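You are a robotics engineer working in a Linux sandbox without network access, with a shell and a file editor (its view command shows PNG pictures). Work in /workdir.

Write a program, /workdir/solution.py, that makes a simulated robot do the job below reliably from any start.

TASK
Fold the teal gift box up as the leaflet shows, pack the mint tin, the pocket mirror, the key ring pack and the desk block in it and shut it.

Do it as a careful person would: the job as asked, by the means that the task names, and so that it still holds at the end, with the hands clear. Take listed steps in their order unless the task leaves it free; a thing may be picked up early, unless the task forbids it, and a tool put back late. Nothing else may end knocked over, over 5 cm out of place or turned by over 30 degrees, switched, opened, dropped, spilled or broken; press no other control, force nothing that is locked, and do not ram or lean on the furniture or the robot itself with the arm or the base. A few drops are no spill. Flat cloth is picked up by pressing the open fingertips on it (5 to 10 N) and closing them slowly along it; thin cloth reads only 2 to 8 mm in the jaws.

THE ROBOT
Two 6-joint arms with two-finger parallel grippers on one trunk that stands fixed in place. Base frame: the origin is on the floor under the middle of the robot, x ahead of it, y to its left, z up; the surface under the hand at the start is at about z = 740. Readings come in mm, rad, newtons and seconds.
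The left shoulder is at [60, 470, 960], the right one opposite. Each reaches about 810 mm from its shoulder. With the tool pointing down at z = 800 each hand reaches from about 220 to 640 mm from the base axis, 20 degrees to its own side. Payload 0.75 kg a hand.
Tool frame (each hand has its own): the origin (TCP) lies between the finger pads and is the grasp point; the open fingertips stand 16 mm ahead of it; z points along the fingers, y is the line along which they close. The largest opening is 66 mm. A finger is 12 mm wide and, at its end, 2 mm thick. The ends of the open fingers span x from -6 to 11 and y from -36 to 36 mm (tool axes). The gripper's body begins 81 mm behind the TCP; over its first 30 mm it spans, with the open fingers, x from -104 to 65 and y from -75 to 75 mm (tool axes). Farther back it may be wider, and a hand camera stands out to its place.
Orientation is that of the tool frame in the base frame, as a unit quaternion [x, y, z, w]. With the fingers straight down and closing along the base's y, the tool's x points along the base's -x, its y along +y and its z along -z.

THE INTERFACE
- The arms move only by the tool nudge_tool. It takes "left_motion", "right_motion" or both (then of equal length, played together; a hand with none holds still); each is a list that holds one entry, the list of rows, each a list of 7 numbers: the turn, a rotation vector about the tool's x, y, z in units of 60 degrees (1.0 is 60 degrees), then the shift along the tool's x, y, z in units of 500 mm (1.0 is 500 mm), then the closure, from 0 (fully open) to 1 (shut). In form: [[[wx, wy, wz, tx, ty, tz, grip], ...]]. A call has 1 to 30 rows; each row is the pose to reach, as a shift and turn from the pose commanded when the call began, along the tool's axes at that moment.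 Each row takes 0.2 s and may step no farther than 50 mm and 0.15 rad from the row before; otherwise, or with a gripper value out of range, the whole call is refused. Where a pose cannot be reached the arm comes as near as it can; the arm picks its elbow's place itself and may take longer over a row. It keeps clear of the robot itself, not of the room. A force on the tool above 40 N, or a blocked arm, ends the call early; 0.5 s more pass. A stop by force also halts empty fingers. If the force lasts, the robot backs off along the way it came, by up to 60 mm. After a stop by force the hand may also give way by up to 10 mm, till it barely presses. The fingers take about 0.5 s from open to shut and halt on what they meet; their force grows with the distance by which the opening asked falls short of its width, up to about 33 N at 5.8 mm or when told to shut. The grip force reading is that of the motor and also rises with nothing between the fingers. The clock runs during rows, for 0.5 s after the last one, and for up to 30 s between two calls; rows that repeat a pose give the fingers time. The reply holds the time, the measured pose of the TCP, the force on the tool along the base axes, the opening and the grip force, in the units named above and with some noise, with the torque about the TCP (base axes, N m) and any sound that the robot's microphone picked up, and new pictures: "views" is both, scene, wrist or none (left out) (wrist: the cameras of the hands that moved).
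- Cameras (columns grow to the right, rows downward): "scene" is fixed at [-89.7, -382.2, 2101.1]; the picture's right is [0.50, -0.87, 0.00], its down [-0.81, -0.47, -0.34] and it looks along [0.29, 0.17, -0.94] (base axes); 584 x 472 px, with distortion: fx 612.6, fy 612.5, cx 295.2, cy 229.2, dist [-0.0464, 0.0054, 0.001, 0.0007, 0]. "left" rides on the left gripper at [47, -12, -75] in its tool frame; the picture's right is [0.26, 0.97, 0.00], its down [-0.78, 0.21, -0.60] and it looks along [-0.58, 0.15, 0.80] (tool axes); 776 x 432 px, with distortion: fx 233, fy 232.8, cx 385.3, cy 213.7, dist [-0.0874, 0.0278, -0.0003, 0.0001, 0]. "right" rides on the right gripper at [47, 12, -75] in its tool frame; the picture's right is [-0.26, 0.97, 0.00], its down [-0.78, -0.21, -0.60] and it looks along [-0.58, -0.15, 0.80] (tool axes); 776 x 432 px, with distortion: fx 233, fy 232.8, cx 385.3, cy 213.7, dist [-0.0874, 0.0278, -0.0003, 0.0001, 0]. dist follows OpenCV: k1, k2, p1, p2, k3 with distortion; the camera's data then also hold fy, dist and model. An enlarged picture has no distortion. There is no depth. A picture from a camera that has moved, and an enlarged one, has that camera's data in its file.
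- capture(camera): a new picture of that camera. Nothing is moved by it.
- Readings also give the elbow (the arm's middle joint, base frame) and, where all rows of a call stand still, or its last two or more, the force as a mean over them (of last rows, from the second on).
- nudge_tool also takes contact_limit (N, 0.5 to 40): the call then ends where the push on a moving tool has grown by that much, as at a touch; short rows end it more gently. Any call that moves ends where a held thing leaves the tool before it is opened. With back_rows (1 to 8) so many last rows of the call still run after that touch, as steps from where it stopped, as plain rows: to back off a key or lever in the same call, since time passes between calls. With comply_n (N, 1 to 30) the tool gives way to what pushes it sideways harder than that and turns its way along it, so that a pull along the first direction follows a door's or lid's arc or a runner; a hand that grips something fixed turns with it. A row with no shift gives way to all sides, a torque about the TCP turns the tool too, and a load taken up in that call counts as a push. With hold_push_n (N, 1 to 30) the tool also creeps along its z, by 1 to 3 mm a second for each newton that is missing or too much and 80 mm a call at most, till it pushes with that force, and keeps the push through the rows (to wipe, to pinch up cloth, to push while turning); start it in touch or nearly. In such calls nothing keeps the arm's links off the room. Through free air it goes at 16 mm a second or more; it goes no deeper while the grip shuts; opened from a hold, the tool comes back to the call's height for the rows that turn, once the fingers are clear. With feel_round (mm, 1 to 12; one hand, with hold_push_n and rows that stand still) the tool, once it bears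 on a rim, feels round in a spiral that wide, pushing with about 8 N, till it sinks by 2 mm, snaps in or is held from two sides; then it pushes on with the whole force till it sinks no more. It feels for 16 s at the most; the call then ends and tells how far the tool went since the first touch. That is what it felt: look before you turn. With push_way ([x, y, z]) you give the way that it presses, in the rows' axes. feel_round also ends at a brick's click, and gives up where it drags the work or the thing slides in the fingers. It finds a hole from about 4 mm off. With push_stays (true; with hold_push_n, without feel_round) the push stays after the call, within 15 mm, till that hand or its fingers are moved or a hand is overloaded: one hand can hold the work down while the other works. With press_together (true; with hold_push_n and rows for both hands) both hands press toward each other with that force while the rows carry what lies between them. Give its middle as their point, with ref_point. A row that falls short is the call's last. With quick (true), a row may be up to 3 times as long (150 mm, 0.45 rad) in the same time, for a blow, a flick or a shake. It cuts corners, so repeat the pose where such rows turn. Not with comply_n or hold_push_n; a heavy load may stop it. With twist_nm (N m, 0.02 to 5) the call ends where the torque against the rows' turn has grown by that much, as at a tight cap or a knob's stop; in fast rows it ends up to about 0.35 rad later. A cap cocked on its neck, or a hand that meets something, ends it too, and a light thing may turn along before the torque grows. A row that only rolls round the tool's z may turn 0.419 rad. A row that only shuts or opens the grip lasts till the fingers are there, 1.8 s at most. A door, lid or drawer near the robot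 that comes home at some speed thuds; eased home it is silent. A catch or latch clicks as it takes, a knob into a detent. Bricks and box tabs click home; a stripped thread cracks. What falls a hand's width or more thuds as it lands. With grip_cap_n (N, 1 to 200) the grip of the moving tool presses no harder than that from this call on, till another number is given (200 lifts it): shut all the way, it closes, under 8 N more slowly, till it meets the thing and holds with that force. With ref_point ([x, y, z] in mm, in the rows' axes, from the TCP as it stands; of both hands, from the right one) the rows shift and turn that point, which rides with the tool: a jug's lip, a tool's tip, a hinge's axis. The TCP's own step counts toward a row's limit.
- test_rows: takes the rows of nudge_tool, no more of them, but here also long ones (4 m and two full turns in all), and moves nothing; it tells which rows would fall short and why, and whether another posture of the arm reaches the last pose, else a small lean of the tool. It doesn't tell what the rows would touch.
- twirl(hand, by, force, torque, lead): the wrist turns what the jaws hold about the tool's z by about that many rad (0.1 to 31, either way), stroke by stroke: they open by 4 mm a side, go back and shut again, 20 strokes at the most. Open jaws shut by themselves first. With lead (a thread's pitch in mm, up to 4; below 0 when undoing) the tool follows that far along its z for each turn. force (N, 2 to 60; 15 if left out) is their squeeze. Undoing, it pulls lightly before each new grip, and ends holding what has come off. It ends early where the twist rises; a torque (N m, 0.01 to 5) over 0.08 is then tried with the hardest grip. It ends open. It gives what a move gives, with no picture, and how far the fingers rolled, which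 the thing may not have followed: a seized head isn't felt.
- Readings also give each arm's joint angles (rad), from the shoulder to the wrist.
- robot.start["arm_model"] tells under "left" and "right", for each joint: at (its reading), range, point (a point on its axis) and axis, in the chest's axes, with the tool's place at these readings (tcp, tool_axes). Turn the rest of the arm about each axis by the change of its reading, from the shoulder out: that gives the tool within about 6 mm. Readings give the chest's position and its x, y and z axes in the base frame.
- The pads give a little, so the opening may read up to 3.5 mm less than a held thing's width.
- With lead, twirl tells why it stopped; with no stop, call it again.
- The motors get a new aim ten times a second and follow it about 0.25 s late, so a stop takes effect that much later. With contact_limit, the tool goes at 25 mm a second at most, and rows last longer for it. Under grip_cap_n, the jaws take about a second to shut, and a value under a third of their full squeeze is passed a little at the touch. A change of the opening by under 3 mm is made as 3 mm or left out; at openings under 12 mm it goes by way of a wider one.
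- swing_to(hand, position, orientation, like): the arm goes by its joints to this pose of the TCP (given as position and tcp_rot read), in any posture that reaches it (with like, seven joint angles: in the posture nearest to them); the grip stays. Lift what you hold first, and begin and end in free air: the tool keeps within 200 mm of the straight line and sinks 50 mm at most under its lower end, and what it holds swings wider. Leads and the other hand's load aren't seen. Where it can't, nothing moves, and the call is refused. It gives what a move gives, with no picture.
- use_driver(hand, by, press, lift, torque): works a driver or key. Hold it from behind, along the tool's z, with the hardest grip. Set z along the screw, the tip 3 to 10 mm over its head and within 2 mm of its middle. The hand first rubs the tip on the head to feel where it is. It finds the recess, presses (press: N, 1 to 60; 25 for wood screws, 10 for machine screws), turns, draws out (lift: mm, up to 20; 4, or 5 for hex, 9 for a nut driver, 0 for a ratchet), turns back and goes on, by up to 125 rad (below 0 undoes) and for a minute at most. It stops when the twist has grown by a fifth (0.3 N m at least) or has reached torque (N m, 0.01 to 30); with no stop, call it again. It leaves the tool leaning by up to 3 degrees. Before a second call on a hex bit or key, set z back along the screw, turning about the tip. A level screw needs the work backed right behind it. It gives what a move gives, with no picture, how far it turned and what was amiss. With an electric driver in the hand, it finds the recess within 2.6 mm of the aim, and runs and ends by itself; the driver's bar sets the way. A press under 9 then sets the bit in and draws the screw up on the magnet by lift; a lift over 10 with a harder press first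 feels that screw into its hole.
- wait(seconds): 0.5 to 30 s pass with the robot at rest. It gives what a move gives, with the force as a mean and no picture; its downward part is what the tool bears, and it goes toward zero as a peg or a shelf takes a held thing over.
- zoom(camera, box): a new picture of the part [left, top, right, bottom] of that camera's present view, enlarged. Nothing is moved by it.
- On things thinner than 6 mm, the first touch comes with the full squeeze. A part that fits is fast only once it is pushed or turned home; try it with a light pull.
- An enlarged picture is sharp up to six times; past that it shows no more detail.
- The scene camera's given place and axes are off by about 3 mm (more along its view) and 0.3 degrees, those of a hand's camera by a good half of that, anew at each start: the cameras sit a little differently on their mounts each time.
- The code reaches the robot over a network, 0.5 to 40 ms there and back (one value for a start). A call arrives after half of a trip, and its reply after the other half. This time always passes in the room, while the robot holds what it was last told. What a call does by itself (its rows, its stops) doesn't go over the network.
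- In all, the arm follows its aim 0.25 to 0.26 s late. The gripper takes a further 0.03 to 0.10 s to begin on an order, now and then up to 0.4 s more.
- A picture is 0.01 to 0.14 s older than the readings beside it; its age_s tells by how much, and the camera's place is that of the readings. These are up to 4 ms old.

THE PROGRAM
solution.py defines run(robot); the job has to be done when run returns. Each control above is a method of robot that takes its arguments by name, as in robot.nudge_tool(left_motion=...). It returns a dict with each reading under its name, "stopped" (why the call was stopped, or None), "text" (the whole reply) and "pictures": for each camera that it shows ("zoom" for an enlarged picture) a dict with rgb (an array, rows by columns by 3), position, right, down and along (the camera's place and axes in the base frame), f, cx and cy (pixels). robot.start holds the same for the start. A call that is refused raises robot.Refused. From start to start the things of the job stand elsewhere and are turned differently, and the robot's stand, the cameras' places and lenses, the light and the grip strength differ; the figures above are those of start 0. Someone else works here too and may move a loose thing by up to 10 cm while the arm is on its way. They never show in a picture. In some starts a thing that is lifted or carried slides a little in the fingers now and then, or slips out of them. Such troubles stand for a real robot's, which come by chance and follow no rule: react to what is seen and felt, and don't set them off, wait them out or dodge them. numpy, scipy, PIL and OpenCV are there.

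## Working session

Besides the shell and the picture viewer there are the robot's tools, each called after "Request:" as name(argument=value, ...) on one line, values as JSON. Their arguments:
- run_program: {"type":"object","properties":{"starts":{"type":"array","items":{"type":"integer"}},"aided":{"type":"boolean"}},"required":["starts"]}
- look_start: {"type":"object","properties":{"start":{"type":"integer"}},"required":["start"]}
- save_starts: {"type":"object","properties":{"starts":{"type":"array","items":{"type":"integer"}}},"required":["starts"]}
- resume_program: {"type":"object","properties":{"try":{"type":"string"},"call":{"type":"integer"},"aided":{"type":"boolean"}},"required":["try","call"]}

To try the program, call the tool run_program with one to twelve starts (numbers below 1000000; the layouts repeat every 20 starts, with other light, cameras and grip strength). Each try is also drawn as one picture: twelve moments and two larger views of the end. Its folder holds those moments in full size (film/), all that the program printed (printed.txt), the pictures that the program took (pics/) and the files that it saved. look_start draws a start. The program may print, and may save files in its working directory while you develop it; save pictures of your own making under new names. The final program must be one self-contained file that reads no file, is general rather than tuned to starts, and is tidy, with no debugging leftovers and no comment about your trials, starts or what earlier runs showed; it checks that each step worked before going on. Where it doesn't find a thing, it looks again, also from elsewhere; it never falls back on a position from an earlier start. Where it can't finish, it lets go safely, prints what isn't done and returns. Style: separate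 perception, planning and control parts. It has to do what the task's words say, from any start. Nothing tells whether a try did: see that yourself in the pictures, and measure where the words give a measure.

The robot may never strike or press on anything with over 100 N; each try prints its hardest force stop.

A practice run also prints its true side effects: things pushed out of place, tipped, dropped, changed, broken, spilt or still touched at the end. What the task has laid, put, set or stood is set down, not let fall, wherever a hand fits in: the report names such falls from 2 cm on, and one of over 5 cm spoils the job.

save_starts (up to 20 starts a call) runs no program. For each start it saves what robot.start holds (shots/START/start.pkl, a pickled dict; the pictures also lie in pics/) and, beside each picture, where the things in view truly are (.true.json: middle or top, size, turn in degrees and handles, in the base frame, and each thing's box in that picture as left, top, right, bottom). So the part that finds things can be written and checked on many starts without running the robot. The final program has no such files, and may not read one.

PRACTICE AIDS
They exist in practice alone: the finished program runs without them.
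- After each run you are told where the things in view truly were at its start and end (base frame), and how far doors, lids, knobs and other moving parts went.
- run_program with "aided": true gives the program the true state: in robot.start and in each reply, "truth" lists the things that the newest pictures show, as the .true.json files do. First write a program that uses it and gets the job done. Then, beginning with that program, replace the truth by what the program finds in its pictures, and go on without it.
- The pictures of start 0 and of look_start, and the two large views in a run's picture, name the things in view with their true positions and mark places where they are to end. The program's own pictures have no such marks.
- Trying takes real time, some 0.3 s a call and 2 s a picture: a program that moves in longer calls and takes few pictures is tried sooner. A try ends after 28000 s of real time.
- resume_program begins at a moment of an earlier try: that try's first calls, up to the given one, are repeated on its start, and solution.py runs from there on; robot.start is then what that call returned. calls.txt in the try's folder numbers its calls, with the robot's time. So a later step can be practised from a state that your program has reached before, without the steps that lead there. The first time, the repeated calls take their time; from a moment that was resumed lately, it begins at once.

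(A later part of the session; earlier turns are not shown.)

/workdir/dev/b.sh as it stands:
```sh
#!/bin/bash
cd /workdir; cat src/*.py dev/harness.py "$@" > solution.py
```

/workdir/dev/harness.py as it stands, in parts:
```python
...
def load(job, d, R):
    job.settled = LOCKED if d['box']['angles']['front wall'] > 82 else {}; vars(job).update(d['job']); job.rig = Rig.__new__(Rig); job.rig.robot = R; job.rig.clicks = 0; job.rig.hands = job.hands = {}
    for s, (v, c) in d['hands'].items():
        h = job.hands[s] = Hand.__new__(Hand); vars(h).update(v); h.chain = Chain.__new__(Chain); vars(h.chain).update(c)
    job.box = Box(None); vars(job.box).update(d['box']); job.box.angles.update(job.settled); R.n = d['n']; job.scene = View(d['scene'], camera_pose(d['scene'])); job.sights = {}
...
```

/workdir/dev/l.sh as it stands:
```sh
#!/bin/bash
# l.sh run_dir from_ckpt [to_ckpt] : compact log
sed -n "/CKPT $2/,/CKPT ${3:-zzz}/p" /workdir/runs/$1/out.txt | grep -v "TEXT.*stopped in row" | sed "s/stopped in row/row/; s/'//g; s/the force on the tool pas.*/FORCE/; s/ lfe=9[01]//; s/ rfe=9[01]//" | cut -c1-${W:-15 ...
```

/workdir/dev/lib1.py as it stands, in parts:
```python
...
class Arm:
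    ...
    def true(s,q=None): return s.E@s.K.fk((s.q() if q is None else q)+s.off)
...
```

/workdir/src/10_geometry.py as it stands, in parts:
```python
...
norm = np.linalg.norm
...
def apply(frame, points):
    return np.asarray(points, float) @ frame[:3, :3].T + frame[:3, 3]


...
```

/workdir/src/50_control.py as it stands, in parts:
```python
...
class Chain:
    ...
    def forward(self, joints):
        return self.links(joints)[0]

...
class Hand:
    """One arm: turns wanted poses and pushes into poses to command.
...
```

```bash
cd /workdir && for s in 30 41 27 43; do echo "== $s"; W=200 dev/l.sh 070_start$s raise_back pack | grep -v '^t' | sed 's/   packed? / /g; s/ true \[\([-0-9]* [-0-9]*\) \([-0-9]*\)\]/ T[\1 \2]/g'; done
```

```text
== 30
CKPT raise_back call 763 t 1536 wall 3737 cpu 67
 pock 0.05 [-48 17] T[-273 -335 12] desk 0.10 [53 38] T[-230 -240 12] mint 0.13 [-55 -58] T[-157 -273 12] key  0.17 [50 -57] T[-198 -367 12]
  c772 survey pock 0.42 [-1 2 -7] desk 0.39 [1 -1 -3] mint 0.56 [1 0 0] key  0.52 [1 0 1]
  c775 near pock 0.61 [1 0 -7]
 pock 0.82 [-34 25] T[-36 26 11] desk 0.12 [50 36] T[-230 -240 12] mint 0.13 [-53 -59] T[-157 -273 12] key  0.15 [45 -54] T[-198 -367 12]
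  c789 near desk 0.67 [3 -1 -1]
 pock 0.83 [-34 25] T[-36 26 11] desk 0.39 [38 27] T[37 28 11] mint 0.13 [-51 -34] T[-157 -273 12] key  0.16 [55 -33] T[-198 -367 12]
  c803 near mint 0.62 [3 0 0]
 pock 0.82 [-34 25] T[-36 26 11] desk 0.39 [38 28] T[37 28 11] mint 0.51 [-41 -50] T[-42 -48 11] key  0.18 [50 -44] T[-196 -368 12]
  c817 near key  0.53 [3 0 0]
  STOP c821 [pack, transfer, dev_move] row 5 (left hand): the held thing left the tool; 
 pock 0.83 [-34 25] T[-36 26 11] desk 0.50 [37 27] T[37 28 11] mint 0.54 [-40 -48] T[-42 -48 11] key  0.19 [38 -31] T[-198 -368 12]
  c839 survey pock 0.76 [2 1 13] desk 0.44 [3 0 4] mint 0.59 [2 1 -1] key  0.53 [1 1 1]
  c841 near key  0.60 [1 -4 1]
 pock 0.82 [-34 25] T[-36 26 11] desk 0.45 [37 27] T[37 28 11] mint 0.48 [-40 -49] T[-42 -48 11] key  0.46 [40 -35] T[39 -36 11]
CKPT pack call 853 t 1692 wall 4049 cpu 88
== 41
CKPT raise_back call 678 t 1370 wall 3397 cpu 59
 pock 0.03 [-49 11] T[-110 -193 12] desk 0.06 [52 38] T[-7 -211 12] mint 0.13 [-45 -60] T[-21 -290 12] key  0.10 [51 -57] T[-122 -274 12]
  c687 survey pock 0.50 [-4 4 10] desk 0.37 [-4 2 -6] mint 0.47 [-2 2 2] key  0.46 [-2 2 -2]
  c689 near pock 0.64 [0 4 10]
 pock 0.79 [-33 24] T[-34 24 11] desk 0.07 [53 38] T[-7 -211 12] mint 0.14 [-36 -62] T[-21 -290 12] key  0.11 [50 -59] T[-122 -274 12]
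  c703 near desk 0.62 [-2 1 2]
  STOP c708 [pack, transfer, travel] row 10 (left hand): the held thing left the tool;
 pock 0.81 [-33 23] T[-34 24 11] desk 0.08 [55 37] T[39 -50 11] mint 0.15 [-55 -57] T[-22 -290 12] key  0.39 [50 -47] T[-123 -274 12]
  c726 survey pock 0.74 [0 3 -1] desk 0.43 [1 -1 0] mint 0.39 [-3 2 2] key  0.47 [-3 2 -2]
  c728 near desk 0.48 [0 1 4]
 pock 0.80 [-33 23] T[-34 24 11] desk 0.75 [33 24] T[32 24 11] mint 0.15 [-54 -50] T[-31 -288 12] key  0.16 [31 -34] T[-131 -270 12]
  c742 near mint 0.60 [-1 2 -2]
 pock 0.80 [-33 23] T[-34 24 11] desk 0.76 [33 24] T[32 24 11] mint 0.53 [-39 -47] T[-39 -47 11] key  0.16 [30 -35] T[-131 -272 12]
  c756 near key  0.58 [-2 3 1]
 pock 0.80 [-34 23] T[-34 24 11] desk 0.76 [33 24] T[32 24 11] mint 0.80 [-39 -48] T[-39 -47 11] key  0.56 [41 -42] T[40 -42 11]
CKPT pack call 768 t 1521 wall 3695 cpu 81
== 27
CKPT raise_back call 622 t 1269 wall 3118 cpu 56
 pock 0.03 [-44 38] T[-35 -277 12] desk 0.09 [55 37] T[-119 -338 12] mint 0.14 [-55 -58] T[-166 -272 12] key  0.12 [50 -59] T[-85 -211 12]
  c631 survey pock 0.57 [-5 -2 -6] desk 0.47 [-3 -5 3] mint 0.48 [-5 -3 1] key  0.47 [-6 -2 2]
  c633 near pock 0.62 [-5 -4 -6]
 pock 0.84 [-33 22] T[-34 22 11] desk 0.10 [54 36] T[-119 -338 12] mint 0.11 [-52 -57] T[-166 -272 12] key  0.12 [50 -59] T[-85 -211 12]
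  c647 near desk 0.72 [-3 -3 1]
  STOP c650 [pack, transfer] the desk block is not in the fingers
 pock 0.84 [-33 22] T[-34 22 11] desk 0.09 [55 37] T[-77 -291 12] mint 0.12 [-39 -43] T[-168 -271 12] key  0.12 [51 -54] T[-87 -210 12]
  c670 survey pock 0.77 [-5 -4 14] desk 0.50 [-4 -3 -1] mint 0.50 [-3 -3 1] key  0.49 [-4 -4 2]
  c672 near desk 0.69 [-4 -2 -1]
 pock 0.86 [-33 22] T[-34 22 11] desk 0.65 [38 29] T[36 30 11] mint 0.14 [-55 -57] T[-168 -272 12] key  0.18 [35 -29] T[-87 -211 12]
  c686 near mint 0.62 [-3 -4 -1]
 pock 0.85 [-33 22] T[-34 22 11] desk 0.63 [38 30] T[37 30 11] mint 0.82 [-40 -47] T[-40 -46 11] key  0.17 [35 -29] T[-89 -209 12]
  c700 near key  0.69 [-5 -4 0]
 pock 0.85 [-33 22] T[-34 22 11] desk 0.61 [37 30] T[36 30 11] mint 0.82 [-40 -47] T[-40 -46 11] key  0.56 [39 -29] T[39 -43 11]
CKPT pack call 712 t 1429 wall 3460 cpu 80
== 43
CKPT raise_back call 696 t 1384 wall 3419 cpu 59
 pock 0.05 [-44 37] T[-154 -267 12] desk 0.13 [53 28] T[-59 -308 12] mint 0.16 [-51 -59] T[-91 -382 12] key  0.18 [50 -50] T[-185 -344 12]
  c705 survey pock 0.58 [-3 3 -7] desk 0.49 [2 3 -3] mint 0.50 [0 3 0] key  0.49 [-2 4 1]
  c707 near pock 0.75 [1 5 -7]
  STOP c710 [pack, transfer] the pocket mirror is not in the fingers
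 pock 0.04 [-43 11] T[-129 -294 12] desk 0.14 [52 38] T[-59 -308 12] mint 0.15 [-55 -58] T[-91 -382 12] key  0.18 [50 -56] T[-185 -344 12]
  c730 survey pock 0.53 [-1 1 -1] desk 0.48 [0 3 -3] mint 0.52 [0 3 0] key  0.51 [0 4 1]
  c732 near pock 0.75 [1 4 -1]
 pock 0.76 [-33 20] T[-35 22 11] desk 0.12 [55 36] T[-59 -308 12] mint 0.14 [-52 -57] T[-91 -382 12] key  0.15 [50 -58] T[-185 -343 12]
  c746 near desk 0.62 [1 3 -1]
 pock 0.75 [-33 21] T[-35 22 11] desk 0.37 [37 30] T[36 31 11] mint 0.15 [-50 -50] T[-91 -382 12] key  0.21 [51 -38] T[-184 -343 12]
  c760 near mint 0.67 [1 4 2]
 pock 0.75 [-33 20] T[-35 22 11] desk 0.39 [37 30] T[36 31 11] mint 0.51 [-38 -49] T[-39 -49 11] key  0.20 [55 -36] T[-186 -345 12]
  c774 near key  0.61 [-3 5 0]
 pock 0.73 [-33 20] T[-35 22 11] desk 0.38 [37 30] T[37 31 11] mint 0.50 [-38 -50] T[-39 -49 11] key  0.40 [54 -39] T[40 -38 11]
CKPT pack call 786 t 1541 wall 3724 cpu 81
```

```bash
cd /workdir && for d in runs/070_start* runs/068_start*; do echo -n "${d#runs/} "; sed -n '/CKPT crease_lid/,/CKPT raise_back/p' $d/out.txt | grep -oE '[lr]be=[0-9]+(\([0-9]+!\))?' | tr '\n' ' '; echo; done; cat src/50_control.py
```

```text
070_start24 rbe=75 rbe=99 lbe=72 lbe=98 
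070_start26 rbe=76 rbe=102 lbe=71 lbe=98 
070_start27 rbe=73 rbe=100 lbe=71 lbe=97 
070_start29 rbe=78 rbe=102 lbe=73 lbe=96 rbe=105(101!) lbe=96 
070_start30 rbe=75 rbe=100 lbe=73 lbe=96 
070_start32 rbe=66(74!) rbe=74 rbe=98 lbe=71 lbe=99 
070_start33 rbe=72 rbe=101 lbe=69 lbe=95 rbe=102 lbe=95 
070_start37 rbe=74 rbe=102 lbe=70 lbe=97 
070_start40 rbe=75 rbe=101 lbe=74 lbe=97 
070_start41 rbe=72 rbe=101 lbe=71 lbe=98 
070_start43 rbe=75 rbe=97 lbe=73 lbe=99 
070_start56 rbe=70(74!) rbe=73 rbe=98(101!) lbe=71 lbe=100 
068_start11 rbe=74 rbe=99 lbe=73 lbe=98 
068_start19 rbe=73 rbe=100 lbe=69 lbe=100 
068_start20 rbe=76 rbe=100 lbe=72 lbe=99 
068_start21 rbe=75 rbe=100 lbe=73 lbe=98 
068_start22 rbe=76 rbe=100 lbe=70 lbe=96 
068_start23 rbe=76 rbe=100 lbe=73 lbe=98 
068_start25 rbe=72 rbe=100 lbe=69 lbe=97 
068_start28 rbe=76 rbe=99 lbe=72 lbe=99 
068_start34 rbe=75 rbe=102 lbe=72 lbe=99 
068_start35 rbe=75 rbe=98 lbe=72 lbe=98 rbe=101 lbe=98 
068_start36 rbe=71(74!) rbe=99 lbe=73 lbe=100 
068_start38 rbe=76 rbe=100 lbe=71 lbe=96 

# ============================================================================
# Control
# ============================================================================

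class Stopped(Exception):
    """A motion could not be planned or ended before its last row."""


class Chain:
    """Kinematics of one arm, from the model that the robot reports."""
    JOINTS = [0, 1, 3, 4, 5, 6]

    def __init__(self, model, chest):
        def column(key):
            return np.array(model[key], float)[self.JOINTS]

        self.rest, self.limits = column('at'), column('range')
        self.points = column('point') + chest
        self.axes = np.array([unit(axis) for axis in column('axis')])
        tool = Rotation.from_matrix(np.array(model['tool_axes']).T).as_matrix()
        self.tool = pose(np.array(model['tcp']) + chest, tool)

    def links(self, joints):
        """The tool's pose, and a point on each joint's axis with that axis."""
        frame, points, axes = np.eye(4), [], []
        for point, axis, angle in zip(self.points, self.axes, joints - self.rest):
            points.append(frame[:3, :3] @ point + frame[:3, 3])
            axes.append(frame[:3, :3] @ axis)
            frame = frame @ about(point, from_rotvec(axis * angle))
        return frame @ self.tool, np.array(points), np.array(axes)

    def forward(self, joints):
        return self.links(joints)[0]

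    def jacobian(self, joints):
        tool, points, axes = self.links(joints)
        return tool, np.vstack([np.cross(axes, tool[:3, 3] - points).T, axes.T])

    def weight_torques(self, joints):
        tool, points, axes = self.links(joints)
        masses = ((0.8, (points[1] + points[2]) / 2, 2),
                  (0.7, (points[2] + points[4]) / 2, 3),
                  (0.9, 0.55 * points[4] + 0.45 * tool[:3, 3] - 8 * tool[:3, 0], 6))
        torques = np.zeros(6)
        for mass, centre, carriers in masses:
            moments = np.cross(centre - points, -9.81e-3 * mass * UP)
            torques[:carriers] += (axes * moments).sum(1)[:carriers]
        return torques

    def inverse(self, goal, joints):
        """The joint angles near the given ones that reach a pose, or None."""
        scale = np.array([1, 1, 1, 200, 200, 200.0])
        for _ in range(60):
            tool, jacobian = self.jacobian(joints)
            swing = to_rotvec(goal[:3, :3] @ tool[:3, :3].T)
            error = np.r_[goal[:3, 3] - tool[:3, 3], swing] * scale
            if norm(error) < 0.05:
                return joints
            jacobian *= scale[:, None]
            change = np.linalg.solve(jacobian.T @ jacobian + 100 * np.eye(6), jacobian.T @ error)
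            joints = np.clip(joints + change * min(1, 0.4 / np.abs(change).max()), *self.limits.T)
        return None

    def posture(self, goal):
        """The elbow-up joint angles that reach a pose, or None."""
        azimuth = math.radians(heading(goal[:3, 3] - self.points[0]))
        yaw = math.radians(heading(np.cross(goal[:3, 1], UP)))
        roll = np.clip((azimuth - yaw + math.pi) % math.tau - math.pi, -2.9, 2.9)
        sense = self.axes[0, 2]
        return self.inverse(goal, np.array([sense * azimuth, 0.4, 1.3, 0, 1.5, sense * roll]))


class Hand:
    """One arm: turns wanted poses and pushes into poses to command.

    The joints are soft and have friction, so each command leads its aim by the
    friction lag, the sag under the arm's weight and the give under the push.
    """
    LAG = np.radians([0.28, 0.75, 0.45, 0.22, 0.22, 0.4])
    SAG = np.radians([0, 0.19, 0.11, 0, 0, 0])
    GIVE = np.radians([0.55, 0.2, 0.25, 0.57, 0.57, 1.0])

    def __init__(self, side, start):
        self.side = side
        self.chain = Chain(start['arm_model'][side], np.array(start['chest position']))
        self.offsets = np.zeros(6)
        self.mount = np.eye(4)
        self.read(start)
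        self.opening = self.width
        self.forget_command()

    def read(self, reply):
        rotation = Rotation.from_quat(reply[self.side + '_tcp_rot']).as_matrix()
        self.reading = pose(reply[self.side + '_position'], rotation)
        coarse = np.array(reply[self.side + '_joint angles'])[Chain.JOINTS]
        fine = self.chain.inverse(self.reading, coarse)
        self.joints = coarse if fine is None else fine
        self.width = reply[self.side + '_grip_width']
        self.force = np.array(reply[self.side + '_force'])
        self.squeeze = reply[self.side + '_gripper_force']

    def forget_command(self):
        """After a stop the robot's command is the pose that it reads."""
        self.command, self.aim = self.reading, self.joints
        self.lead, self.give, self.relief, self.bias, self.wrench = np.zeros((5, 6))

    @property
    def tool(self):
        return self.chain.forward(self.joints + self.offsets)

    @property
    def aimed_tool(self):
        return self.chain.forward(self.aim + self.offsets)

    @property
    def miss(self):
        """How far the tool stands from where it is aimed."""
        return (self.tool - self.aimed_tool)[:3, 3]

    def posture(self, goal):
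        joints = self.chain.posture(goal)
        if joints is None:
            raise Stopped(f'the {self.side} hand cannot reach {goal[:3, 3].round()}')
        return joints - self.offsets

    def aim_at(self, joints, wrench):
        """Under a firm press the lead is kept from adding to the motors' downward force."""
        levers = self.chain.jacobian(joints)[1].T * [1e-3, 1e-3, 1e-3, 1, 1, 1]
        compliance = self.GIVE[:, None] * levers
        give = compliance @ wrench
        travel = joints + give - self.aim - self.give
        self.lead = np.clip(self.lead + travel / math.radians(0.15), -1, 1)
        rise = np.linalg.lstsq(compliance, self.lead * self.LAG, rcond=1e-4)[0][2]
        self.relief = -compliance[:, 2] * rise * np.interp(-wrench[2], [14, 22], [0, 1])
        self.aim, self.give, self.wrench = joints, give, wrench
        return self.row()

    def row(self):
        sag = self.SAG * self.chain.weight_torques(self.aim)
        joints = self.aim + self.give + self.relief + self.lead * self.LAG - sag + self.bias
        return self.chain.forward(joints), self.opening

    def rows_needed(self, step, pace):
        distance, angle = gap(self.aimed_tool, step.tool)
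        push = norm(step.wrench[:3] - self.wrench[:3])
        return max(step.rows, math.ceil(max(distance / pace, angle * 300 / pace, push / 8) - 1e-3))

    def rows_to(self, step, count):
        start, wrench, opening = self.aimed_tool, self.wrench, self.opening
        rows = []
        for share in np.arange(1, count + 1) / count:
            joints = self.chain.inverse(blend(start, step.tool, share), self.aim + self.offsets)
            if joints is None:
                raise Stopped(f'the {self.side} hand cannot reach {step.tool[:3, 3].round()}')
            if step.opening is not None:
                self.opening = opening + (step.opening - opening) * share
            rows.append(self.aim_at(joints - self.offsets, wrench + (step.wrench - wrench) * share))
        return rows

    def rows_by_joints(self, goal):
        start, end = self.aim, self.posture(goal)
        distance, angle = gap(self.aimed_tool, goal)
        count = math.ceil(max(distance / 38, angle / 0.12, np.abs(end - start).max() / 0.13, 1))
        return [self.aim_at(start + (end - start) * share, np.zeros(6))
                for share in np.arange(1, count + 1) / count]

    def trim_row(self):
        """A row that takes out what the joints still miss of their aim."""
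        error = self.aim - self.joints
        off = np.abs(error) > np.radians([0.1, 0.1, 0.12, 0.25, 0.25, 0.4])
        engaged = np.abs(self.lead) > 0.99
        short = engaged & (np.sign(error) == np.sign(self.lead))
        self.bias = self.bias + off * error * np.where(short, 0.8, 0.5 * engaged)
        self.lead = np.where(off & ~short, np.sign(error), self.lead)
        return self.row()


class Rig:
    """Both arms and the cameras behind the robot's interface."""

    def __init__(self, robot):
        self.robot = robot
        self.hands = {side: Hand(side, robot.start) for side in ('left', 'right')}
        self.clicks = 0

    def note(self, reply):
        self.clicks += sum(line.count('click') for line in re.findall('heard.*', reply['text']))
        for hand in self.hands.values():
            if hand.side + '_position' in reply:
                hand.read(reply)
        return reply

    def move(self, pace=30, **plans):
        """Play lists of steps, given under 'left' and 'right', at up to pace mm a row."""
        options = {key: plans.pop(key) for key in list(plans) if key not in self.hands}
        before = {side: dict(vars(self.hands[side])) for side in plans}
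        rows = {side: [] for side in plans}
        try:
            for steps in zip(*plans.values()):
                moves = [(self.hands[side], step) for side, step in zip(plans, steps)]
                count = max(hand.rows_needed(step, pace) for hand, step in moves)
                for hand, step in moves:
                    rows[hand.side] += hand.rows_to(step, count)
        except Stopped:
            for side, state in before.items():
                vars(self.hands[side]).update(state)
            raise
        self.send(rows, **options)

    def send(self, rows, loaded=False, **options):
        """Play rows. Unless loaded, go on where the robot stops because the grip has eased."""
        while any(rows.values()):
            rows = self.split_long_rows(rows)
            motions = {}
            for side, track in rows.items():
                hand = self.hands[side]
                motions[side + '_motion'] = [[self.encode(inv(hand.command) @ tool, opening)
                                              for tool, opening in track[:30]]]
                hand.command = track[:30][-1][0]
            reply = self.note(self.robot.nudge_tool(**motions, **options))
            eased = re.search(r'row (\d+) .(\w+) hand.*left the tool', reply['stopped'] or '')
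            played = 30
            if eased and not loaded:
                played = int(eased[1])
                for side in sorted(rows, key=lambda side: side == eased[2]):
                    self.set_command(side, rows[side][:played][-1][0])
            else:
                self.check(reply, rows)
            rows = {side: track[played:] for side, track in rows.items()}

    def check(self, reply, sides):
        if reply['stopped'] or 'out of reach' in reply['text']:
            for side, hand in self.hands.items():
                if side in sides or side in (reply['stopped'] or ''):
                    hand.forget_command()
            raise Stopped(reply['stopped'] or 'out of reach')

    def split_long_rows(self, rows):
        last = {side: self.hands[side].command for side in rows}
        result = {side: [] for side in rows}
        for together in zip(*rows.values()):
            gaps = [gap(last[side], tool) for side, (tool, _) in zip(rows, together)]
            count = max(1, math.ceil(max(max(d / 49, a / 0.148) for d, a in gaps)))
            for side, (tool, opening) in zip(rows, together):
                result[side] += [(blend(last[side], tool, (i + 1) / count), opening)
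                                 for i in range(count)]
                last[side] = tool
        return result

    @staticmethod
    def encode(change, opening):
        row = np.r_[to_rotvec(change[:3, :3]) / (math.pi / 3), change[:3, 3] / 500,
                    np.clip(1 - opening / MAX_OPENING, 0, 1)]
        return [float(value) for value in row]

    def travel(self, side, goal, opening=None, height=TRAVEL_HEIGHT, **options):
        """Go to a pose through free air, by way of the given height over the table."""
        hand = self.hands[side]
        rows, start = [], hand.aimed_tool
        hand.posture(goal)
        far = norm((goal - start)[:2, 3]) > 40 or gap(start, goal)[1] > 0.35
        if far and start[2, 3] < TABLE + height - 5:
            step = Step(shifted(start, UP * (TABLE + height - start[2, 3])))
            rows += hand.rows_to(step, hand.rows_needed(step, 35))
        if opening is not None:
            hand.opening = opening
        if far and goal[2, 3] < TABLE + height - 5:
            rows += hand.rows_by_joints(shifted(goal, UP * (TABLE + height - goal[2, 3])))
        rows += hand.rows_by_joints(goal)
        self.send({side: rows + rows[-1:] * 2}, **options)
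        if gap(hand.tool, goal)[0] > 8:
            self.anchor(side)

    def anchor(self, side):
        hand = self.hands[side]
        hand.bias = np.zeros(6)
        self.set_command(side, hand.row()[0])

    def set_command(self, side, command):
        """Rows count from the robot's last command, which a stop leaves unknown: give it a known one."""
        hand = self.hands[side]
        try:
            reply = self.note(self.robot.swing_to(
                hand=side, position=command[:3, 3].tolist(),
                orientation=Rotation.from_matrix(command[:3, :3]).as_quat().tolist(),
                like=np.insert(hand.joints, 2, 0).tolist()))
        except self.robot.Refused:
            hand.command = hand.reading
            return
        hand.command = command
        self.check(reply, [side])

    def trim(self, side):
        self.send({side: [self.hands[side].trim_row()]})

    def touch_down(self, side, plan):
        """Feel for the work in two light presses, and shift the plan to the height found."""
        for press in (4, 15):
            self.move(**{side: [plan.above(0, press, rows=3)]})
            plan.origin = plan.origin + (self.hands[side].miss[2] - 0.3) * UP

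    def wait(self, seconds):
        self.note(self.robot.wait(seconds=seconds))

    def hand_picture(self, side):
        """A picture from a hand's camera, and that camera's nominal pose on the tool."""
        picture = self.note(self.robot.capture(camera=side))['pictures'][side]
        return picture, inv(self.hands[side].reading) @ camera_pose(picture)

    def scene_picture(self, window):
        reply = self.robot.zoom(camera='scene', box=[int(round(edge)) for edge in window])
        return self.note(reply)['pictures']['zoom']
```

```bash
cd /workdir && for d in runs/06[0-9]_start* runs/070_start*; do x=$(sed -n '/CKPT raise_back/,/CKPT pack/p' $d/out.txt 2>/dev/null | grep STOP | sed "s/'//g; s/stopped in //; s/the held thing left the tool.*/SLIP/" | cut -c8-110 | tr '\n' '|'); n=$(grep -c 'CKPT pack' $d/out.txt 2>/dev/null); [ "$n" = 1 ] && echo "${d#runs/} $x"; done; cat src/35_items.py
```

```text
062_start15 
063_start15 
064_start10 
064_start13 c726 [pack, transfer] the pocket mirror is not in the fingers|
064_start17 
064_start4 
064_start6 
064_start7 
067_start0 
067_start1 
067_start12 c621 [pack, transfer] the pocket mirror is not in the fingers|
067_start14 c827 [pack, transfer] the desk block is not in the fingers|
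067_start16 c688 [pack, transfer] the key ring pack is not in the fingers|
067_start18 
067_start2 
067_start3 
067_start5 
067_start8 
067_start9 c637 [pack, transfer] the pocket mirror is not in the fingers|
068_start11 
068_start19 
068_start20 c679 [pack, transfer, travel] row 6 (left hand): SLIP|
068_start21 c725 [pack, transfer] the key ring pack is not in the fingers|
068_start22 
068_start23 
068_start25 
068_start28 
068_start34 c689 [pack, transfer] the mint tin is not in the fingers|
068_start35 c765 [pack, transfer] the mint tin is not in the fingers|
068_start36 
068_start38 
070_start24 
070_start26 
070_start27 c650 [pack, transfer] the desk block is not in the fingers|
070_start29 
070_start30 c821 [pack, transfer, dev_move] row 5 (left hand): SLIP|
070_start32 
070_start33 
070_start37 
070_start40 
070_start41 c708 [pack, transfer, travel] row 10 (left hand): SLIP|
070_start43 c710 [pack, transfer] the pocket mirror is not in the fingers|
070_start56 


# ============================================================================
# Perception: the items
#
# Glare washes their colours out, so they are told by the outlines of their
# tops. An item's frame has x across its narrow way.
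# ============================================================================

Item = namedtuple('Item', 'width length spin slot')
Sight = namedtuple('Sight', 'score x y yaw')
ITEMS = {'pocket mirror': Item(56, 56, 30, (-33, 22)),
         'desk block': Item(46, 46, 90, (39, 26)),
         'mint tin': Item(44, 59, 180, (-39, -47)),
         'key ring pack': Item(42, 70, 180, (39, -43))}
ITEM_BOTTOM, ITEM_TOP = TABLE + 3.5, TABLE + 20
DIRECTIONS = 18
CLEARLY_SEEN, FAINTLY_SEEN = 0.4, 0.29


def item_outline(item):
    """Points on the four sides of an item's top, and the headings of their normals."""
    shares = np.linspace(-0.42, 0.42, 10)
    if item.spin < 90:
        normals = 90 * (np.arange(4)[:, None] + shares)
        return item.width / 2 * np.exp(1j * np.radians(normals)), normals
    across, along = item.width / 2 + 1j * item.length * shares, item.width * shares + 0.5j * item.length
    return np.array([across, along, -across, -along]), np.repeat([[0], [90], [0], [90]], len(shares), 1)


def finger_mask(view):
    """The dark parts of a hand camera's picture that reach its lower edge."""
    dark = cv2.morphologyEx((view.colours.max(2) < 75).astype(np.uint8), cv2.MORPH_OPEN, np.ones((5, 5)))
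    labels = cv2.connectedComponents(dark)[1]
    fingers = np.isin(labels, labels[-1][labels[-1] > 0]).astype(np.uint8)
    return cv2.dilate(fingers, np.ones((7, 7)))


def edge_maps(view, grid, pitch):
    """How clear an edge runs across each direction at the grid's points, and which of them show."""
    pixels = view.pixels(grid)
    shown = sample(1 - finger_mask(view).astype(np.float32), pixels) > 0.99
    shown = cv2.erode(shown.astype(np.uint8), np.ones((3, 3))) > 0
    top = cv2.GaussianBlur(sample(view.colours, pixels), (0, 0), 0.7)
    dy, dx = np.gradient(top, pitch, axis=(0, 1))
    xx, xy, yy = ((a * b).mean(2) for a, b in ((dx, dx), (dx, dy), (dy, dy)))
    maps = []
    for angle in np.arange(DIRECTIONS) * 180 / DIRECTIONS:
        power = np.abs(xx * cos(angle) ** 2 + xy * sin(2 * angle) + yy * sin(angle) ** 2)
        strength = np.sqrt(power)
        maps.append(np.where(shown, strength / (strength + 3) * (power / (xx + yy + 0.3)) ** 4, 0.3))
    return np.array(maps, np.float32), shown


def outline_scores(maps, item, yaws, pitch, margin):
    """For each yaw and place, how well an item's outline lies on edges; its weakest side counts most."""
    points, normals = item_outline(item)
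    size = maps.shape[1] - 2 * margin
    scores = []
    for yaw in yaws:
        turned = points * np.exp(1j * math.radians(yaw)) / pitch
        columns, rows = (np.rint(part).astype(int) + margin for part in (turned.real, turned.imag))
        layers = np.rint((normals + yaw) * DIRECTIONS / 180).astype(int) % DIRECTIONS
        sides = np.array([sum(maps[layer, row:row + size, column:column + size]
                              for layer, row, column in zip(*side))
                          for side in zip(layers, rows, columns)]) / points.shape[1]
        scores.append(0.6 * sides.mean(0) + 0.4 * sides.min(0))
    return np.array(scores)


def item_candidates(views, name, centre, reach, pitch, yaws=None):
    """The best few places for an item within reach of a point, best first."""
    item = ITEMS[name]
    if yaws is None:
        yaws = np.arange(0, item.spin, 5) if item.spin >= 90 else [0]
    count, margin = int(reach / pitch), math.ceil(42 / pitch)
    grid = table_grid([centre[0], centre[1], ITEM_TOP], count + margin, pitch)
    leeway = np.ones((2 * round(2.6 / pitch) + 1,) * 2) if len(views) > 1 else np.ones((1, 1))
    total, weights = 0, 1e-3
    for view in views:
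        maps, shown = edge_maps(view, grid, pitch)
        scores = outline_scores(maps, item, yaws, pitch, margin)
        weight = cv2.blur(shown.astype(np.float32), (int(60 / pitch),) * 2)[margin:-margin, margin:-margin] ** 4
        total += weight * np.array([0.9 * cv2.dilate(score, leeway) + 0.1 * score for score in scores])
        weights += weight
    best, places = (total / weights).max(0), grid[margin:-margin, margin:-margin]
    sights = []
    for _ in range(4):
        row, column = np.unravel_index(best.argmax(), best.shape)
        sights.append(Sight(best[row, column], *places[row, column, :2], yaws[total[:, row, column].argmax()]))
        best[norm(places - places[row, column], axis=-1) < 35] = 0
    return sights


def find_items(views, centre, reach):
    """The likeliest places of all items together, of which no two may overlap."""
    def merit(sights):
        crowded = sum(math.dist(a[1:3], b[1:3]) < 40 for a, b in itertools.combinations(sights, 2))
        return sum(sight.score for sight in sights) - crowded

    candidates = [item_candidates(views, name, centre, reach, 2.0) for name in ITEMS]
    return dict(zip(ITEMS, max(itertools.product(*candidates), key=merit)))


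def find_item_near(view, name, sight, reach=16):
    """An item's exact place from close by."""
    yaws = sight.yaw + np.arange(-14, 15, 2) if ITEMS[name].spin >= 90 else [0]
    return item_candidates([view], name, sight[1:3], reach, 1.0, yaws)[0]


# ============================================================================
# Perception: the robot's own errors
# ============================================================================

Sighting = namedtuple('Sighting', 'side joints mount eye weight')


def sight_blank(box, view):
    """Where a hand's camera truly is, from its picture of the flat blank; None if unclear."""
    apparent = locate(box, [view], reach=60, swing=10)
    view = moved(view, box.frame @ inv(apparent) @ view.eye)
    fit = refine(box, [view], np.full(3 + len(FOLDS), 0.001), (30, 20, 14, 10, 7, 5, 4, 3, 2, 2))
    if fit.matches[0] < 45:
        return None
    covariance = fit.covariance[-6:, -6:] + np.diag(np.repeat([0.5, 0.12], 3) ** 2)
    return fit.eyes[0], np.linalg.cholesky(inv(covariance)).T


def calibrate(chains, sightings, centre):
    """Each arm's joint offsets and camera mount, and the scene camera's error on the table."""
    sigma = np.r_[np.tile([0.04] * 6 + [1.5] * 3 + [0.004] * 3, len(chains)), 8, 8, 0.5]

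    def unpack(values):
        arms = {side: (part[:6], twist(part[6:])) for side, part in zip(chains, values[:-3].reshape(-1, 12))}
        return arms, shifted(about(centre, turn(UP, values[-1])), [*values[-3:-1], 0])

    def misses(values):
        arms, scene = unpack(values)
        result = [values / sigma]
        for side, joints, mount, eye, weight in sightings:
            read = chains[side].forward(joints + arms[side][0]) @ mount @ arms[side][1]
            seen = scene @ eye
            swing = np.degrees(to_rotvec(read[:3, :3] @ seen[:3, :3].T))
            result.append(weight @ np.r_[(read - seen)[:3, 3], swing])
        return np.concatenate(result)

    return unpack(least_squares(misses, np.zeros(len(sigma)), x_scale=sigma, loss='soft_l1', f_scale=3).x)
```

```bash
cd /workdir && ls runs/070_start43/pics | head -8; ls runs/070_start43/pics | wc -l; head -5 runs/070_start43/calls.txt | cut -c1-250; ls shots | tr '\n' ' '; python3 - <<'E'
import json,glob
for s in range(20):
    for f in sorted(glob.glob(f'shots/{s}/pics/*.true.json')):
        d=json.load(open(f)); T=d if isinstance(d,list) else d.get('things',d)
        L=[t for t in T if 'leaflet' in t['name']]
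        if L: print(s,{k:v for k,v in L[0].items() if k not in('name','box')}); break
E
cat dev/dry.py
```

```text
000_left.json
000_left.png
000_right.json
000_right.png
000_scene.json
000_scene.png
005_zoom.json
005_zoom.png
458
1 2.7 s nudge_tool
2 4.6 s nudge_tool
3 5.4 s swing_to
4 5.4 s zoom
5 5.5 s capture
0 1 10 11 12 13 14 15 16 17 18 19 2 3 4 5 6 7 8 9 1 {'centre': [620.0, -191.0, 873.0], 'size': [420.0, 193.0, 265.0], 'yaw': -89.0, 'tilt': 0, 'foot_top_z': [740.0, 1005.0]}
3 {'centre': [619.0, -211.0, 873.0], 'size': [420.0, 193.0, 265.0], 'yaw': -88.0, 'tilt': 0, 'foot_top_z': [740.0, 1005.0]}
5 {'centre': [666.0, -150.0, 873.0], 'size': [420.0, 193.0, 265.0], 'yaw': -100.0, 'tilt': 0, 'foot_top_z': [740.0, 1005.0]}
9 {'centre': [642.0, -272.0, 873.0], 'size': [420.0, 193.0, 265.0], 'yaw': -97.0, 'tilt': 0, 'foot_top_z': [740.0, 1005.0]}
# kinematic dry run of solution.py with a toy world.  usage: dry.py START | runs/NNN/ck_x.pkl
import sys,pickle,os,json,traceback,numpy as np
arg=sys.argv[1];ck=None if arg.isdigit() else os.path.abspath(arg);os.makedirs('/tmp/dry',exist_ok=True);os.chdir('/tmp/dry')
g={'DRY':ck};exec(open('/workdir/solution.py').read(),g);s0=arg if not ck else str(int(ck.split('start')[1].split('/')[0])%20)
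start=pickle.load(open(f'/workdir/shots/{s0}/start.pkl','rb'));T={t['name']:t for t in json.load(open(f'/workdir/shots/{s0}/pics/000_scene.true.json'))['things']}
if ck: start['time_s']=1
Job=g['Job'];Sight=g['Sight'];sim=[0]
class R:
    Refused=KeyError
    def __getattr__(s,n):
        def f(**k):
            for key in ('left_motion','right_motion'):
                if key in k: rows=np.array(k[key][0]);assert len(rows)<=30 and np.isfinite(rows).all()
            sim[0]+=k.get('seconds',0)+(len(rows)*.2+.5 if n=='nudge_tool' else 0)
            return {'stopped':None,'text':'','pictures':{},'time_s':sim[0]}
        return f
r=R();r.start=start;held=[None];lo={}
def note(s,r):
    for h in s.hands.values(): h.joints=h.aim;h.reading=h.chain.forward(h.aim);h.width=h.opening if h.opening>0 or not held[0] else held[0]
    return r
g['Rig'].note=note
def after(name,f):
    o=getattr(Job,name)
    def w(j,*a,**k):
        x=o(j,*a,**k);f(j,*a);return x
    w.__name__=name;setattr(Job,name,w)
cur=[None];o_ff=Job.fold_flap
def ff(j,names,*a,**k): cur[0]=names;return o_ff(j,names,*a,**k)
Job.fold_flap=ff
def setf(a): return lambda j,*_:j.box.angles.update({cur[0][-1]:a})
after('pry',setf(30));after('pinch_and_roll',setf(78));after('fold_over',setf(90))
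def up(**k): return lambda j,*_:j.box.angles.update({n.replace('_',' '):v for n,v in k.items()})
after('press_tabs',up(front_wall=90,wall_top=84,inner_wall=95));after('push_back_wall',up(back_wall=47,lid=25));after('sweep_shut',up(back_wall=90,lid=90))
def look(j,side,*s):
    st=[f.name for f in traceback.extract_stack()];A=j.box.angles
    if 'raise_front' in st and 'get_under_front' not in st and 'fold_flap' not in st and 'carry' not in st: A['front wall']=50
    if st[-2]=='lift_lid' and s: A['back wall']=9;A['lid']=12
    if st[-2]=='push_ear': n=list(s[0][0])[0];A[n]+=12
    if st[-3]=='fold_side' and A[cur[0][0]]>85:
        for n in s[1][0]: A[n]=-22
Job.look=look
def gauge(j): j.box.angles.update({'back wall':9,'lid':12} if j.box.lid_angle<5 else {'back wall':20,'lid':28})
Job.gauge_lid=gauge
def find_blank(j):
    j.box.frame=g['table_pose'](*T['teal gift box']['centre'][:2],T['teal gift box']['yaw'])
    for side,other in (('right','left'),('left','right')):
        j.park(other)
        for p in g['calibration_poses'](side,j.box):
            with j.guard(side): j.rig.travel(side,p,66,height=0)
Job.find_blank=find_blank
Job.hand_view=lambda j,s:None;Job.scene_view=lambda j,*a,**k:None
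g['find_items']=lambda *a:{n:Sight(1,*T[n]['centre'][:2],T[n]['yaw']) if n in T else Sight(1,400,150,0) for n in g['ITEMS']}
def near(v,n,s,*a,**k): held[0]=g['ITEMS'][n].width;return s
g['find_item_near']=near
done=set()
after('transfer',lambda j,n,s:done.add(n))
def packed(j,n,v): held[0]=None;return n in done
Job.is_packed=packed
Job.stages=None
if 'dry_hook' in g: g['dry_hook'](globals())
try: g['run'](r)
finally: print(arg,'sim %.0f'%sim[0],[l[:170] for l in open('out.txt') if 'CKPT' not in l and 'end wall' not in l][:4])
```

```bash
cd /workdir && ls runs/070_start43/film; python3 - <<'E'
import cv2,glob,numpy as np
for r in ('070_start43','068_start23','070_start41','068_start21','067_start3','067_start1'):
    fs=sorted(f for f in glob.glob(f'runs/{r}/film/*') if f.endswith(('png','jpg')))
    ims=[cv2.imread(f,0) for f in fs]; a=ims[0]; h,w=a.shape
    p=cv2.goodFeaturesToTrack(a[:int(h*.45),int(w*.66):],60,.05,4)+np.float32([int(w*.66),0]); out=[]
    for f,b in zip(fs,ims):
        if b.shape!=a.shape: continue
        q,st,_=cv2.calcOpticalFlowPyrLK(a,b,p,None); out.append('%s:%.1f'%(f.split('/')[-1][:-4],np.median(np.linalg.norm((q-p)[:,0],axis=1))))
    print(r,*out)
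E
grep CKPT runs/070_start43/out.txt | cut -c1-50
```

```text
00_0s.png
01_53s.png
02_91s.png
03_155s.png
04_255s.png
05_393s.png
06_550s.png
07_758s.png
08_937s.png
09_1157s.png
10_1353s.png
11_1617s.png
070_start43 00_0s:0.0 01_53s:0.1 02_91s:0.1 03_155s:0.0 04_255s:0.1 05_393s:0.2 06_550s:0.2 07_758s:0.2 08_937s:0.2 09_1157s:3.7 10_1353s:3.7 11_1617s:3.6
068_start23 00_0s:0.0 01_58s:53.9 02_105s:20.3 03_160s:22.4 04_257s:9.7 05_415s:21.0 06_641s:21.8 07_839s:13.2 08_1035s:12.5 09_1214s:16.3 10_1500s:13.2 11_1840s:28.1
070_start41 00_0s:0.0 01_56s:0.1 02_92s:0.1 03_154s:0.1 04_259s:0.1 05_369s:0.1 06_581s:0.1 07_760s:0.3 08_937s:0.1 09_1167s:0.1 10_1366s:0.5 11_1598s:0.5
068_start21 00_0s:0.0 01_56s:0.1 02_106s:0.1 03_150s:0.1 04_253s:0.1 05_399s:0.2 06_623s:0.1 07_809s:0.1 08_1009s:0.1 09_1185s:3.6 10_1459s:3.8 11_1777s:3.6
067_start3 00_0s:0.0 01_56s:28.8 02_104s:26.0 03_156s:14.1 04_248s:13.6 05_401s:6.5 06_617s:31.8 07_812s:16.1 08_1005s:30.4 09_1175s:33.4 10_1454s:41.5 11_1762s:54.8
067_start1 00_0s:0.0 01_58s:17.6 02_107s:62.3 03_172s:53.6 04_275s:95.5 05_431s:45.0 06_665s:37.4 07_823s:33.5 08_1023s:20.2 09_1259s:22.0 10_1550s:100.6 11_1850s:107.5
CKPT find_blank call 46 t 54 wall 95 cpu 10
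CKPT fold_far_side call 126 t 228 wall 520 cpu 16
CKPT fold_near_side call 226 t 418 wall 1027 cpu 2
CKPT fold_ears call 314 t 594 wall 1455 cpu 30
CKPT raise_front call 387 t 744 wall 1785 cpu 36
CKPT lock_front call 436 t 833 wall 2034 cpu 39
CKPT crease_lid_flaps call 635 t 1249 wall 3051 cp
CKPT raise_back call 696 t 1384 wall 3419 cpu 59
CKPT pack call 786 t 1541 wall 3724 cpu 81
CKPT shut call 826 t 1617 wall 3936 cpu 87
```

```bash
cd /workdir && cat > dev/x2.py <<'E'

def dry_hook(G):
    import atexit
    worst = {}
    o = Hand.aim_at
    B = np.array([[x, y, z] for x in (-104, 65) for y in (-75, 75) for z in (-81, -111)] + [[0, y, 16] for y in (-36, 36)], float)
    def aim_at(h, joints, wrench):
        P = apply(h.chain.forward(joints), B); z = P[:, 2] - 740; ok = (z < 265) & (abs(P[:, 1] + 200) < 220)
        if ok.any():
            d = (P[:, 0] - 522 - .365 * z)[ok].max(); st = [f.name for f in traceback.extract_stack()]
            key = '/'.join(n for n in st if n in vars(Job) and n not in ('guard',))
            worst[key] = max(worst.get(key, -99), d)
        return o(h, joints, wrench)
    Hand.aim_at = aim_at
    atexit.register(lambda: print(*['%s %.0f' % kv for kv in sorted(worst.items(), key=lambda kv: -kv[1])[:12]], sep='\n'))
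E
dev/b.sh dev/x2.py; python3 dev/dry.py 3; W=170 dev/l.sh 070_start43 lock_front crease_lid | cut -c1-110
```

```text
3 sim 950 ['\n', 'DONE\n']
raise_back/bring_to/carry 52
crease_lid_flaps/fold_flap/bring_to/carry 16
fold_ears/fold_ear 16
fold_near_side/fold_side/fold_flap/bring_to/carry 4
fold_ears/fold_ear/bring_to/carry 4
crease_lid_flaps/fold_flap 2
crease_lid_flaps/fold_flap/pry -5
crease_lid_flaps/fold_flap/pry/approach_flap -5
crease_lid_flaps/fold_flap/pinch_and_roll -8
crease_lid_flaps/fold_flap/pinch_and_roll/approach_flap -8
fold_far_side/fold_side/fold_flap/pry -11
fold_far_side/fold_side/fold_flap/pry/approach_flap -11
CKPT lock_front call 436 t 833 wall 2034 cpu 39
t836 c439 r [355 -140 181] e[1.3 4.3 0.3] z0.8 [80, 435] 
t847 c445 r [383 -138 168] e[2.6 6.6 0.4] z-1.2 [138, 368] 
t876 c459 r [382 -138 168] e[2.7 6.7 0.5] z-0.7 [131, 388] llw=10
t900 c471 r [377 -136 167] e[3.1 8.0 0.2] z-0.1 [126, 386] llw=27(30!)
t925 c483 r [376 -137 167] e[2.9 7.6 0.6] z0.3 [139, 345] llw=52
t952 c494 r [372 -139 168] e[1.4 7.4 0.6] z0.1 [203, 358] llw=80
t991 c506 r [370 -139 167] e[3.2 6.7 0.1] z-0.7 [244, 357] llw=94
t994 c509 r [369 -141 167] e[2.1 5.0 0.2] z0.2 [80, 327] 
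t1006 c515 r [408 -141 180] e[4.9 6.9 0.0] z-0.2 [180, 393] 
t1025 c527 r [405 -142 179] e[4.6 6.5 0.0] z-0.5 [189, 413] rlw=2
t1054 c541 r [409 -140 179] e[4.6 7.3 0.1] z0.3 [179, 401] rlw=14(19!)
t1079 c555 r [416 -137 180] e[5.1 7.1 0.1] z0.5 [160, 399] rlw=37(40!)
t1106 c566 r [421 -138 180] e[4.9 6.7 0.6] z0.4 [188, 402] rlw=77(80!)
t1138 c578 r [422 -138 180] e[1.3 4.7 0.6] z0.8 [44, 355] 
t1149 c584 r [409 -143 180] e[4.7 5.2 -0.0] z-0.2 [212, 430] rlw=90
t1154 c587 r [409 -142 180] e[5.0 5.8 0.1] z-1.0 [97, 493] 
t1188 c602 r [409 -136 180] e[4.6 4.8 0.2] z-0.4 [57, 493] lf=28(25!)
  STOP c608 [fold_flap, pinch_and_roll, dev_move] row 10 (right hand): FORCE
t1205 c615 r [417 -118 180] e[3.6 5.0 0.5] z-0.6 [55, 473] lf=46
t1210 c618 r [415 -119 180] e[1.2 4.0 0.6] z0.4 [79, 336] 
t1222 c624 r [409 -140 180] e[4.5 5.1 0.3] z-0.5 [65, 462] lf=45
t1249 c635 r [410 -140 180] e[4.1 5.0 0.2] z-0.7 [53, 456] lf=72
CKPT crease_lid_flaps call 635 t 1249 wall 3051 cpu 52
```

View /workdir/runs/070_start43/film/09_1157s.png

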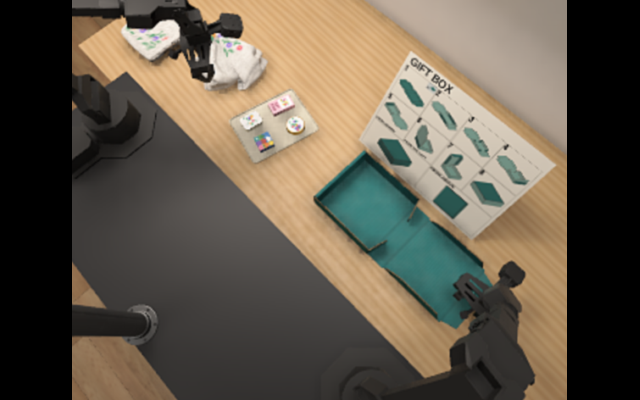

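```bash
cd /workdir && cat src/10_geometry.py src/20_box.py
```

```text
"""Fold the teal gift box, pack the four items in it and shut it.

Lengths are in mm, forces in N, angles in degrees (joint angles in rad).
Parts: geometry, the box model, perception, planning, control and the job.
"""
import contextlib
import copy
import itertools
import math
import re
from collections import namedtuple

import cv2
import numpy as np
from scipy.optimize import least_squares
from scipy.spatial.transform import Rotation

# ============================================================================
# Geometry
# ============================================================================

TABLE = 740.0
X, Y, UP = np.eye(3)
inv = np.linalg.inv
norm = np.linalg.norm


def sin(degrees):
    return math.sin(math.radians(degrees))


def cos(degrees):
    return math.cos(math.radians(degrees))


def wrap(degrees):
    return (degrees + 180) % 360 - 180


def unit(vector):
    return np.asarray(vector, float) / norm(vector)


def heading(vector):
    return math.degrees(math.atan2(vector[1], vector[0]))


def from_rotvec(vector):
    return cv2.Rodrigues(np.asarray(vector, float))[0]


def to_rotvec(rotation):
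    return Rotation.from_matrix(rotation).as_rotvec()


def turn(axis, degrees):
    return from_rotvec(unit(axis) * math.radians(degrees))


def pose(position, rotation):
    result = np.eye(4)
    result[:3, :3], result[:3, 3] = rotation, position
    return result


def table_pose(x, y, yaw):
    return pose([x, y, TABLE], turn(UP, yaw))


def about(point, rotation):
    """The motion that applies a rotation about a point."""
    return pose(point - rotation @ point, rotation)


def twist(vector):
    return pose(vector[:3], from_rotvec(vector[3:]))


def shifted(frame, offset):
    return pose(frame[:3, 3] + offset, frame[:3, :3])


def apply(frame, points):
    return np.asarray(points, float) @ frame[:3, :3].T + frame[:3, 3]


def blend(start, end, share):
    swing = to_rotvec(start[:3, :3].T @ end[:3, :3])
    return pose(start[:3, 3] + (end[:3, 3] - start[:3, 3]) * share,
                start[:3, :3] @ from_rotvec(swing * share))


def gap(start, end):
    """Distance (mm) and turn (rad) between two poses."""
    return (norm(end[:3, 3] - start[:3, 3]),
            norm(to_rotvec(start[:3, :3].T @ end[:3, :3])))


# ============================================================================
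# The box model
#
# Box frame: the origin is on the table under the middle of the base, +y runs
# toward the lid and +x toward the right side. Outlines are those of the flat
# blank, counter-clockwise from the crease; a fold angle is 0 when flat.
# ============================================================================

CARD = 3.0
Panel = namedtuple('Panel', 'parent crease outward width outline')


def make_panel(parent, outline):
    """A panel whose crease runs from the outline's last point to its first."""
    outline = np.array([[x, y, 0.0] for x, y in outline])
    crease = (outline[0] + outline[-1]) / 2 + UP * CARD / 2
    outward = unit(np.cross(UP, outline[0] - outline[-1]))
    width = ((outline - crease) @ outward).max()
    return Panel(parent, crease, outward, width, outline)


def make_panels():
    def mirrored(outline):
        return [(-x, y) for x, y in outline[::-1]]

    def symmetric(half):
        return half + mirrored(half)

    panels = {'base': make_panel(None, symmetric([(96.5, -101.5), (96.5, 101.5)]))}
    for name, parent, half in (
            ('front wall', 'base', [(-97.8, -101.5), (-97.8, -151.6)]),
            ('wall top', 'front wall', [(-93.8, -151.6), (-93.8, -158)]),
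            ('inner wall', 'wall top', [(-93.8, -158), (-90.7, -205.6)]),
            ('back wall', 'base', [(97.8, 101.5), (97.8, 153.2)]),
            ('lid', 'back wall', [(91.6, 153.2), (91.6, 346)]),
            ('lid flap', 'lid', [(87, 346), (75.6, 388)])):
        panels[name] = make_panel(parent, symmetric(half))
    for name, parent, outline in (
            ('side', 'base', [(96.5, -98), (146.2, -98), (146.2, 98), (96.5, 98)]),
            ('front ear', 'side', [(99.2, -98), (99.2, -157.2), (134, -157.2),
                                   (144, -136.8), (144, -98)]),
            ('back ear', 'side', [(144, 98), (144, 136.8), (134, 156.4),
                                  (99.2, 156.4), (99.2, 98)]),
            ('lid wing', 'lid', [(91.6, 159), (105, 165), (118, 178), (134, 204.8),
                                 (134, 322.8), (91.6, 339)])):
        for hand, points in (('right ', outline), ('left ', mirrored(outline))):
            panels[hand + name] = make_panel(
                hand + parent if parent == 'side' else parent, points)
    return panels


PANELS = make_panels()
TAB = [(36, -205.5), (37.5, -208.5), (69, -208.5), (70.4, -205.5)]
SLOT = [(34.8, -96.8), (71.6, -96.8), (71.6, -92), (34.8, -92)]


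class Box:
    """Where the box stands and how far each crease is folded."""

    def __init__(self, frame, angles=None):
        self.frame = frame
        self.angles = dict(angles or {name: 0.0 for name in PANELS if name != 'base'})

    @property
    def lid_angle(self):
        """The lid's angle to the table, which is 180 when it is shut."""
        return self.angles['back wall'] + self.angles['lid']

    def point(self, x, y, z=CARD):
        return apply(self.frame, [x, y, z])

    def direction(self, vector):
        return self.frame[:3, :3] @ vector

    def panel_frames(self, **folds):
        """For each panel, the motion that takes it from the flat blank to the world."""
        angles = {**self.angles, **folds}
        frames = {'base': self.frame}
        for name, panel in PANELS.items():
            if panel.parent:
                fold = turn(np.cross(panel.outward, UP), angles[name])
                frames[name] = frames[panel.parent] @ about(panel.crease, fold)
        return frames

    def crease(self, name):
        """Middle of a crease and the way that its panel points when unfolded."""
        panel = PANELS[name]
        parent = self.panel_frames()[panel.parent]
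        return apply(parent, panel.crease), parent[:3, :3] @ panel.outward

    def hinges(self):
        """Name, middle and axis of each crease."""
        frames = self.panel_frames()
        return [(name, apply(frames[name], panel.crease),
                 frames[name][:3, :3] @ np.cross(panel.outward, UP))
                for name, panel in PANELS.items() if panel.parent]


def springback(angle):
    """The angle at which a crease stays after it was held at the given one."""
    return max(0.0, 0.635 * (angle - 10))


def overfold(angle):
    """The angle at which a crease has to be held so as to stay at the given one."""
    return angle / 0.635 + 10
```

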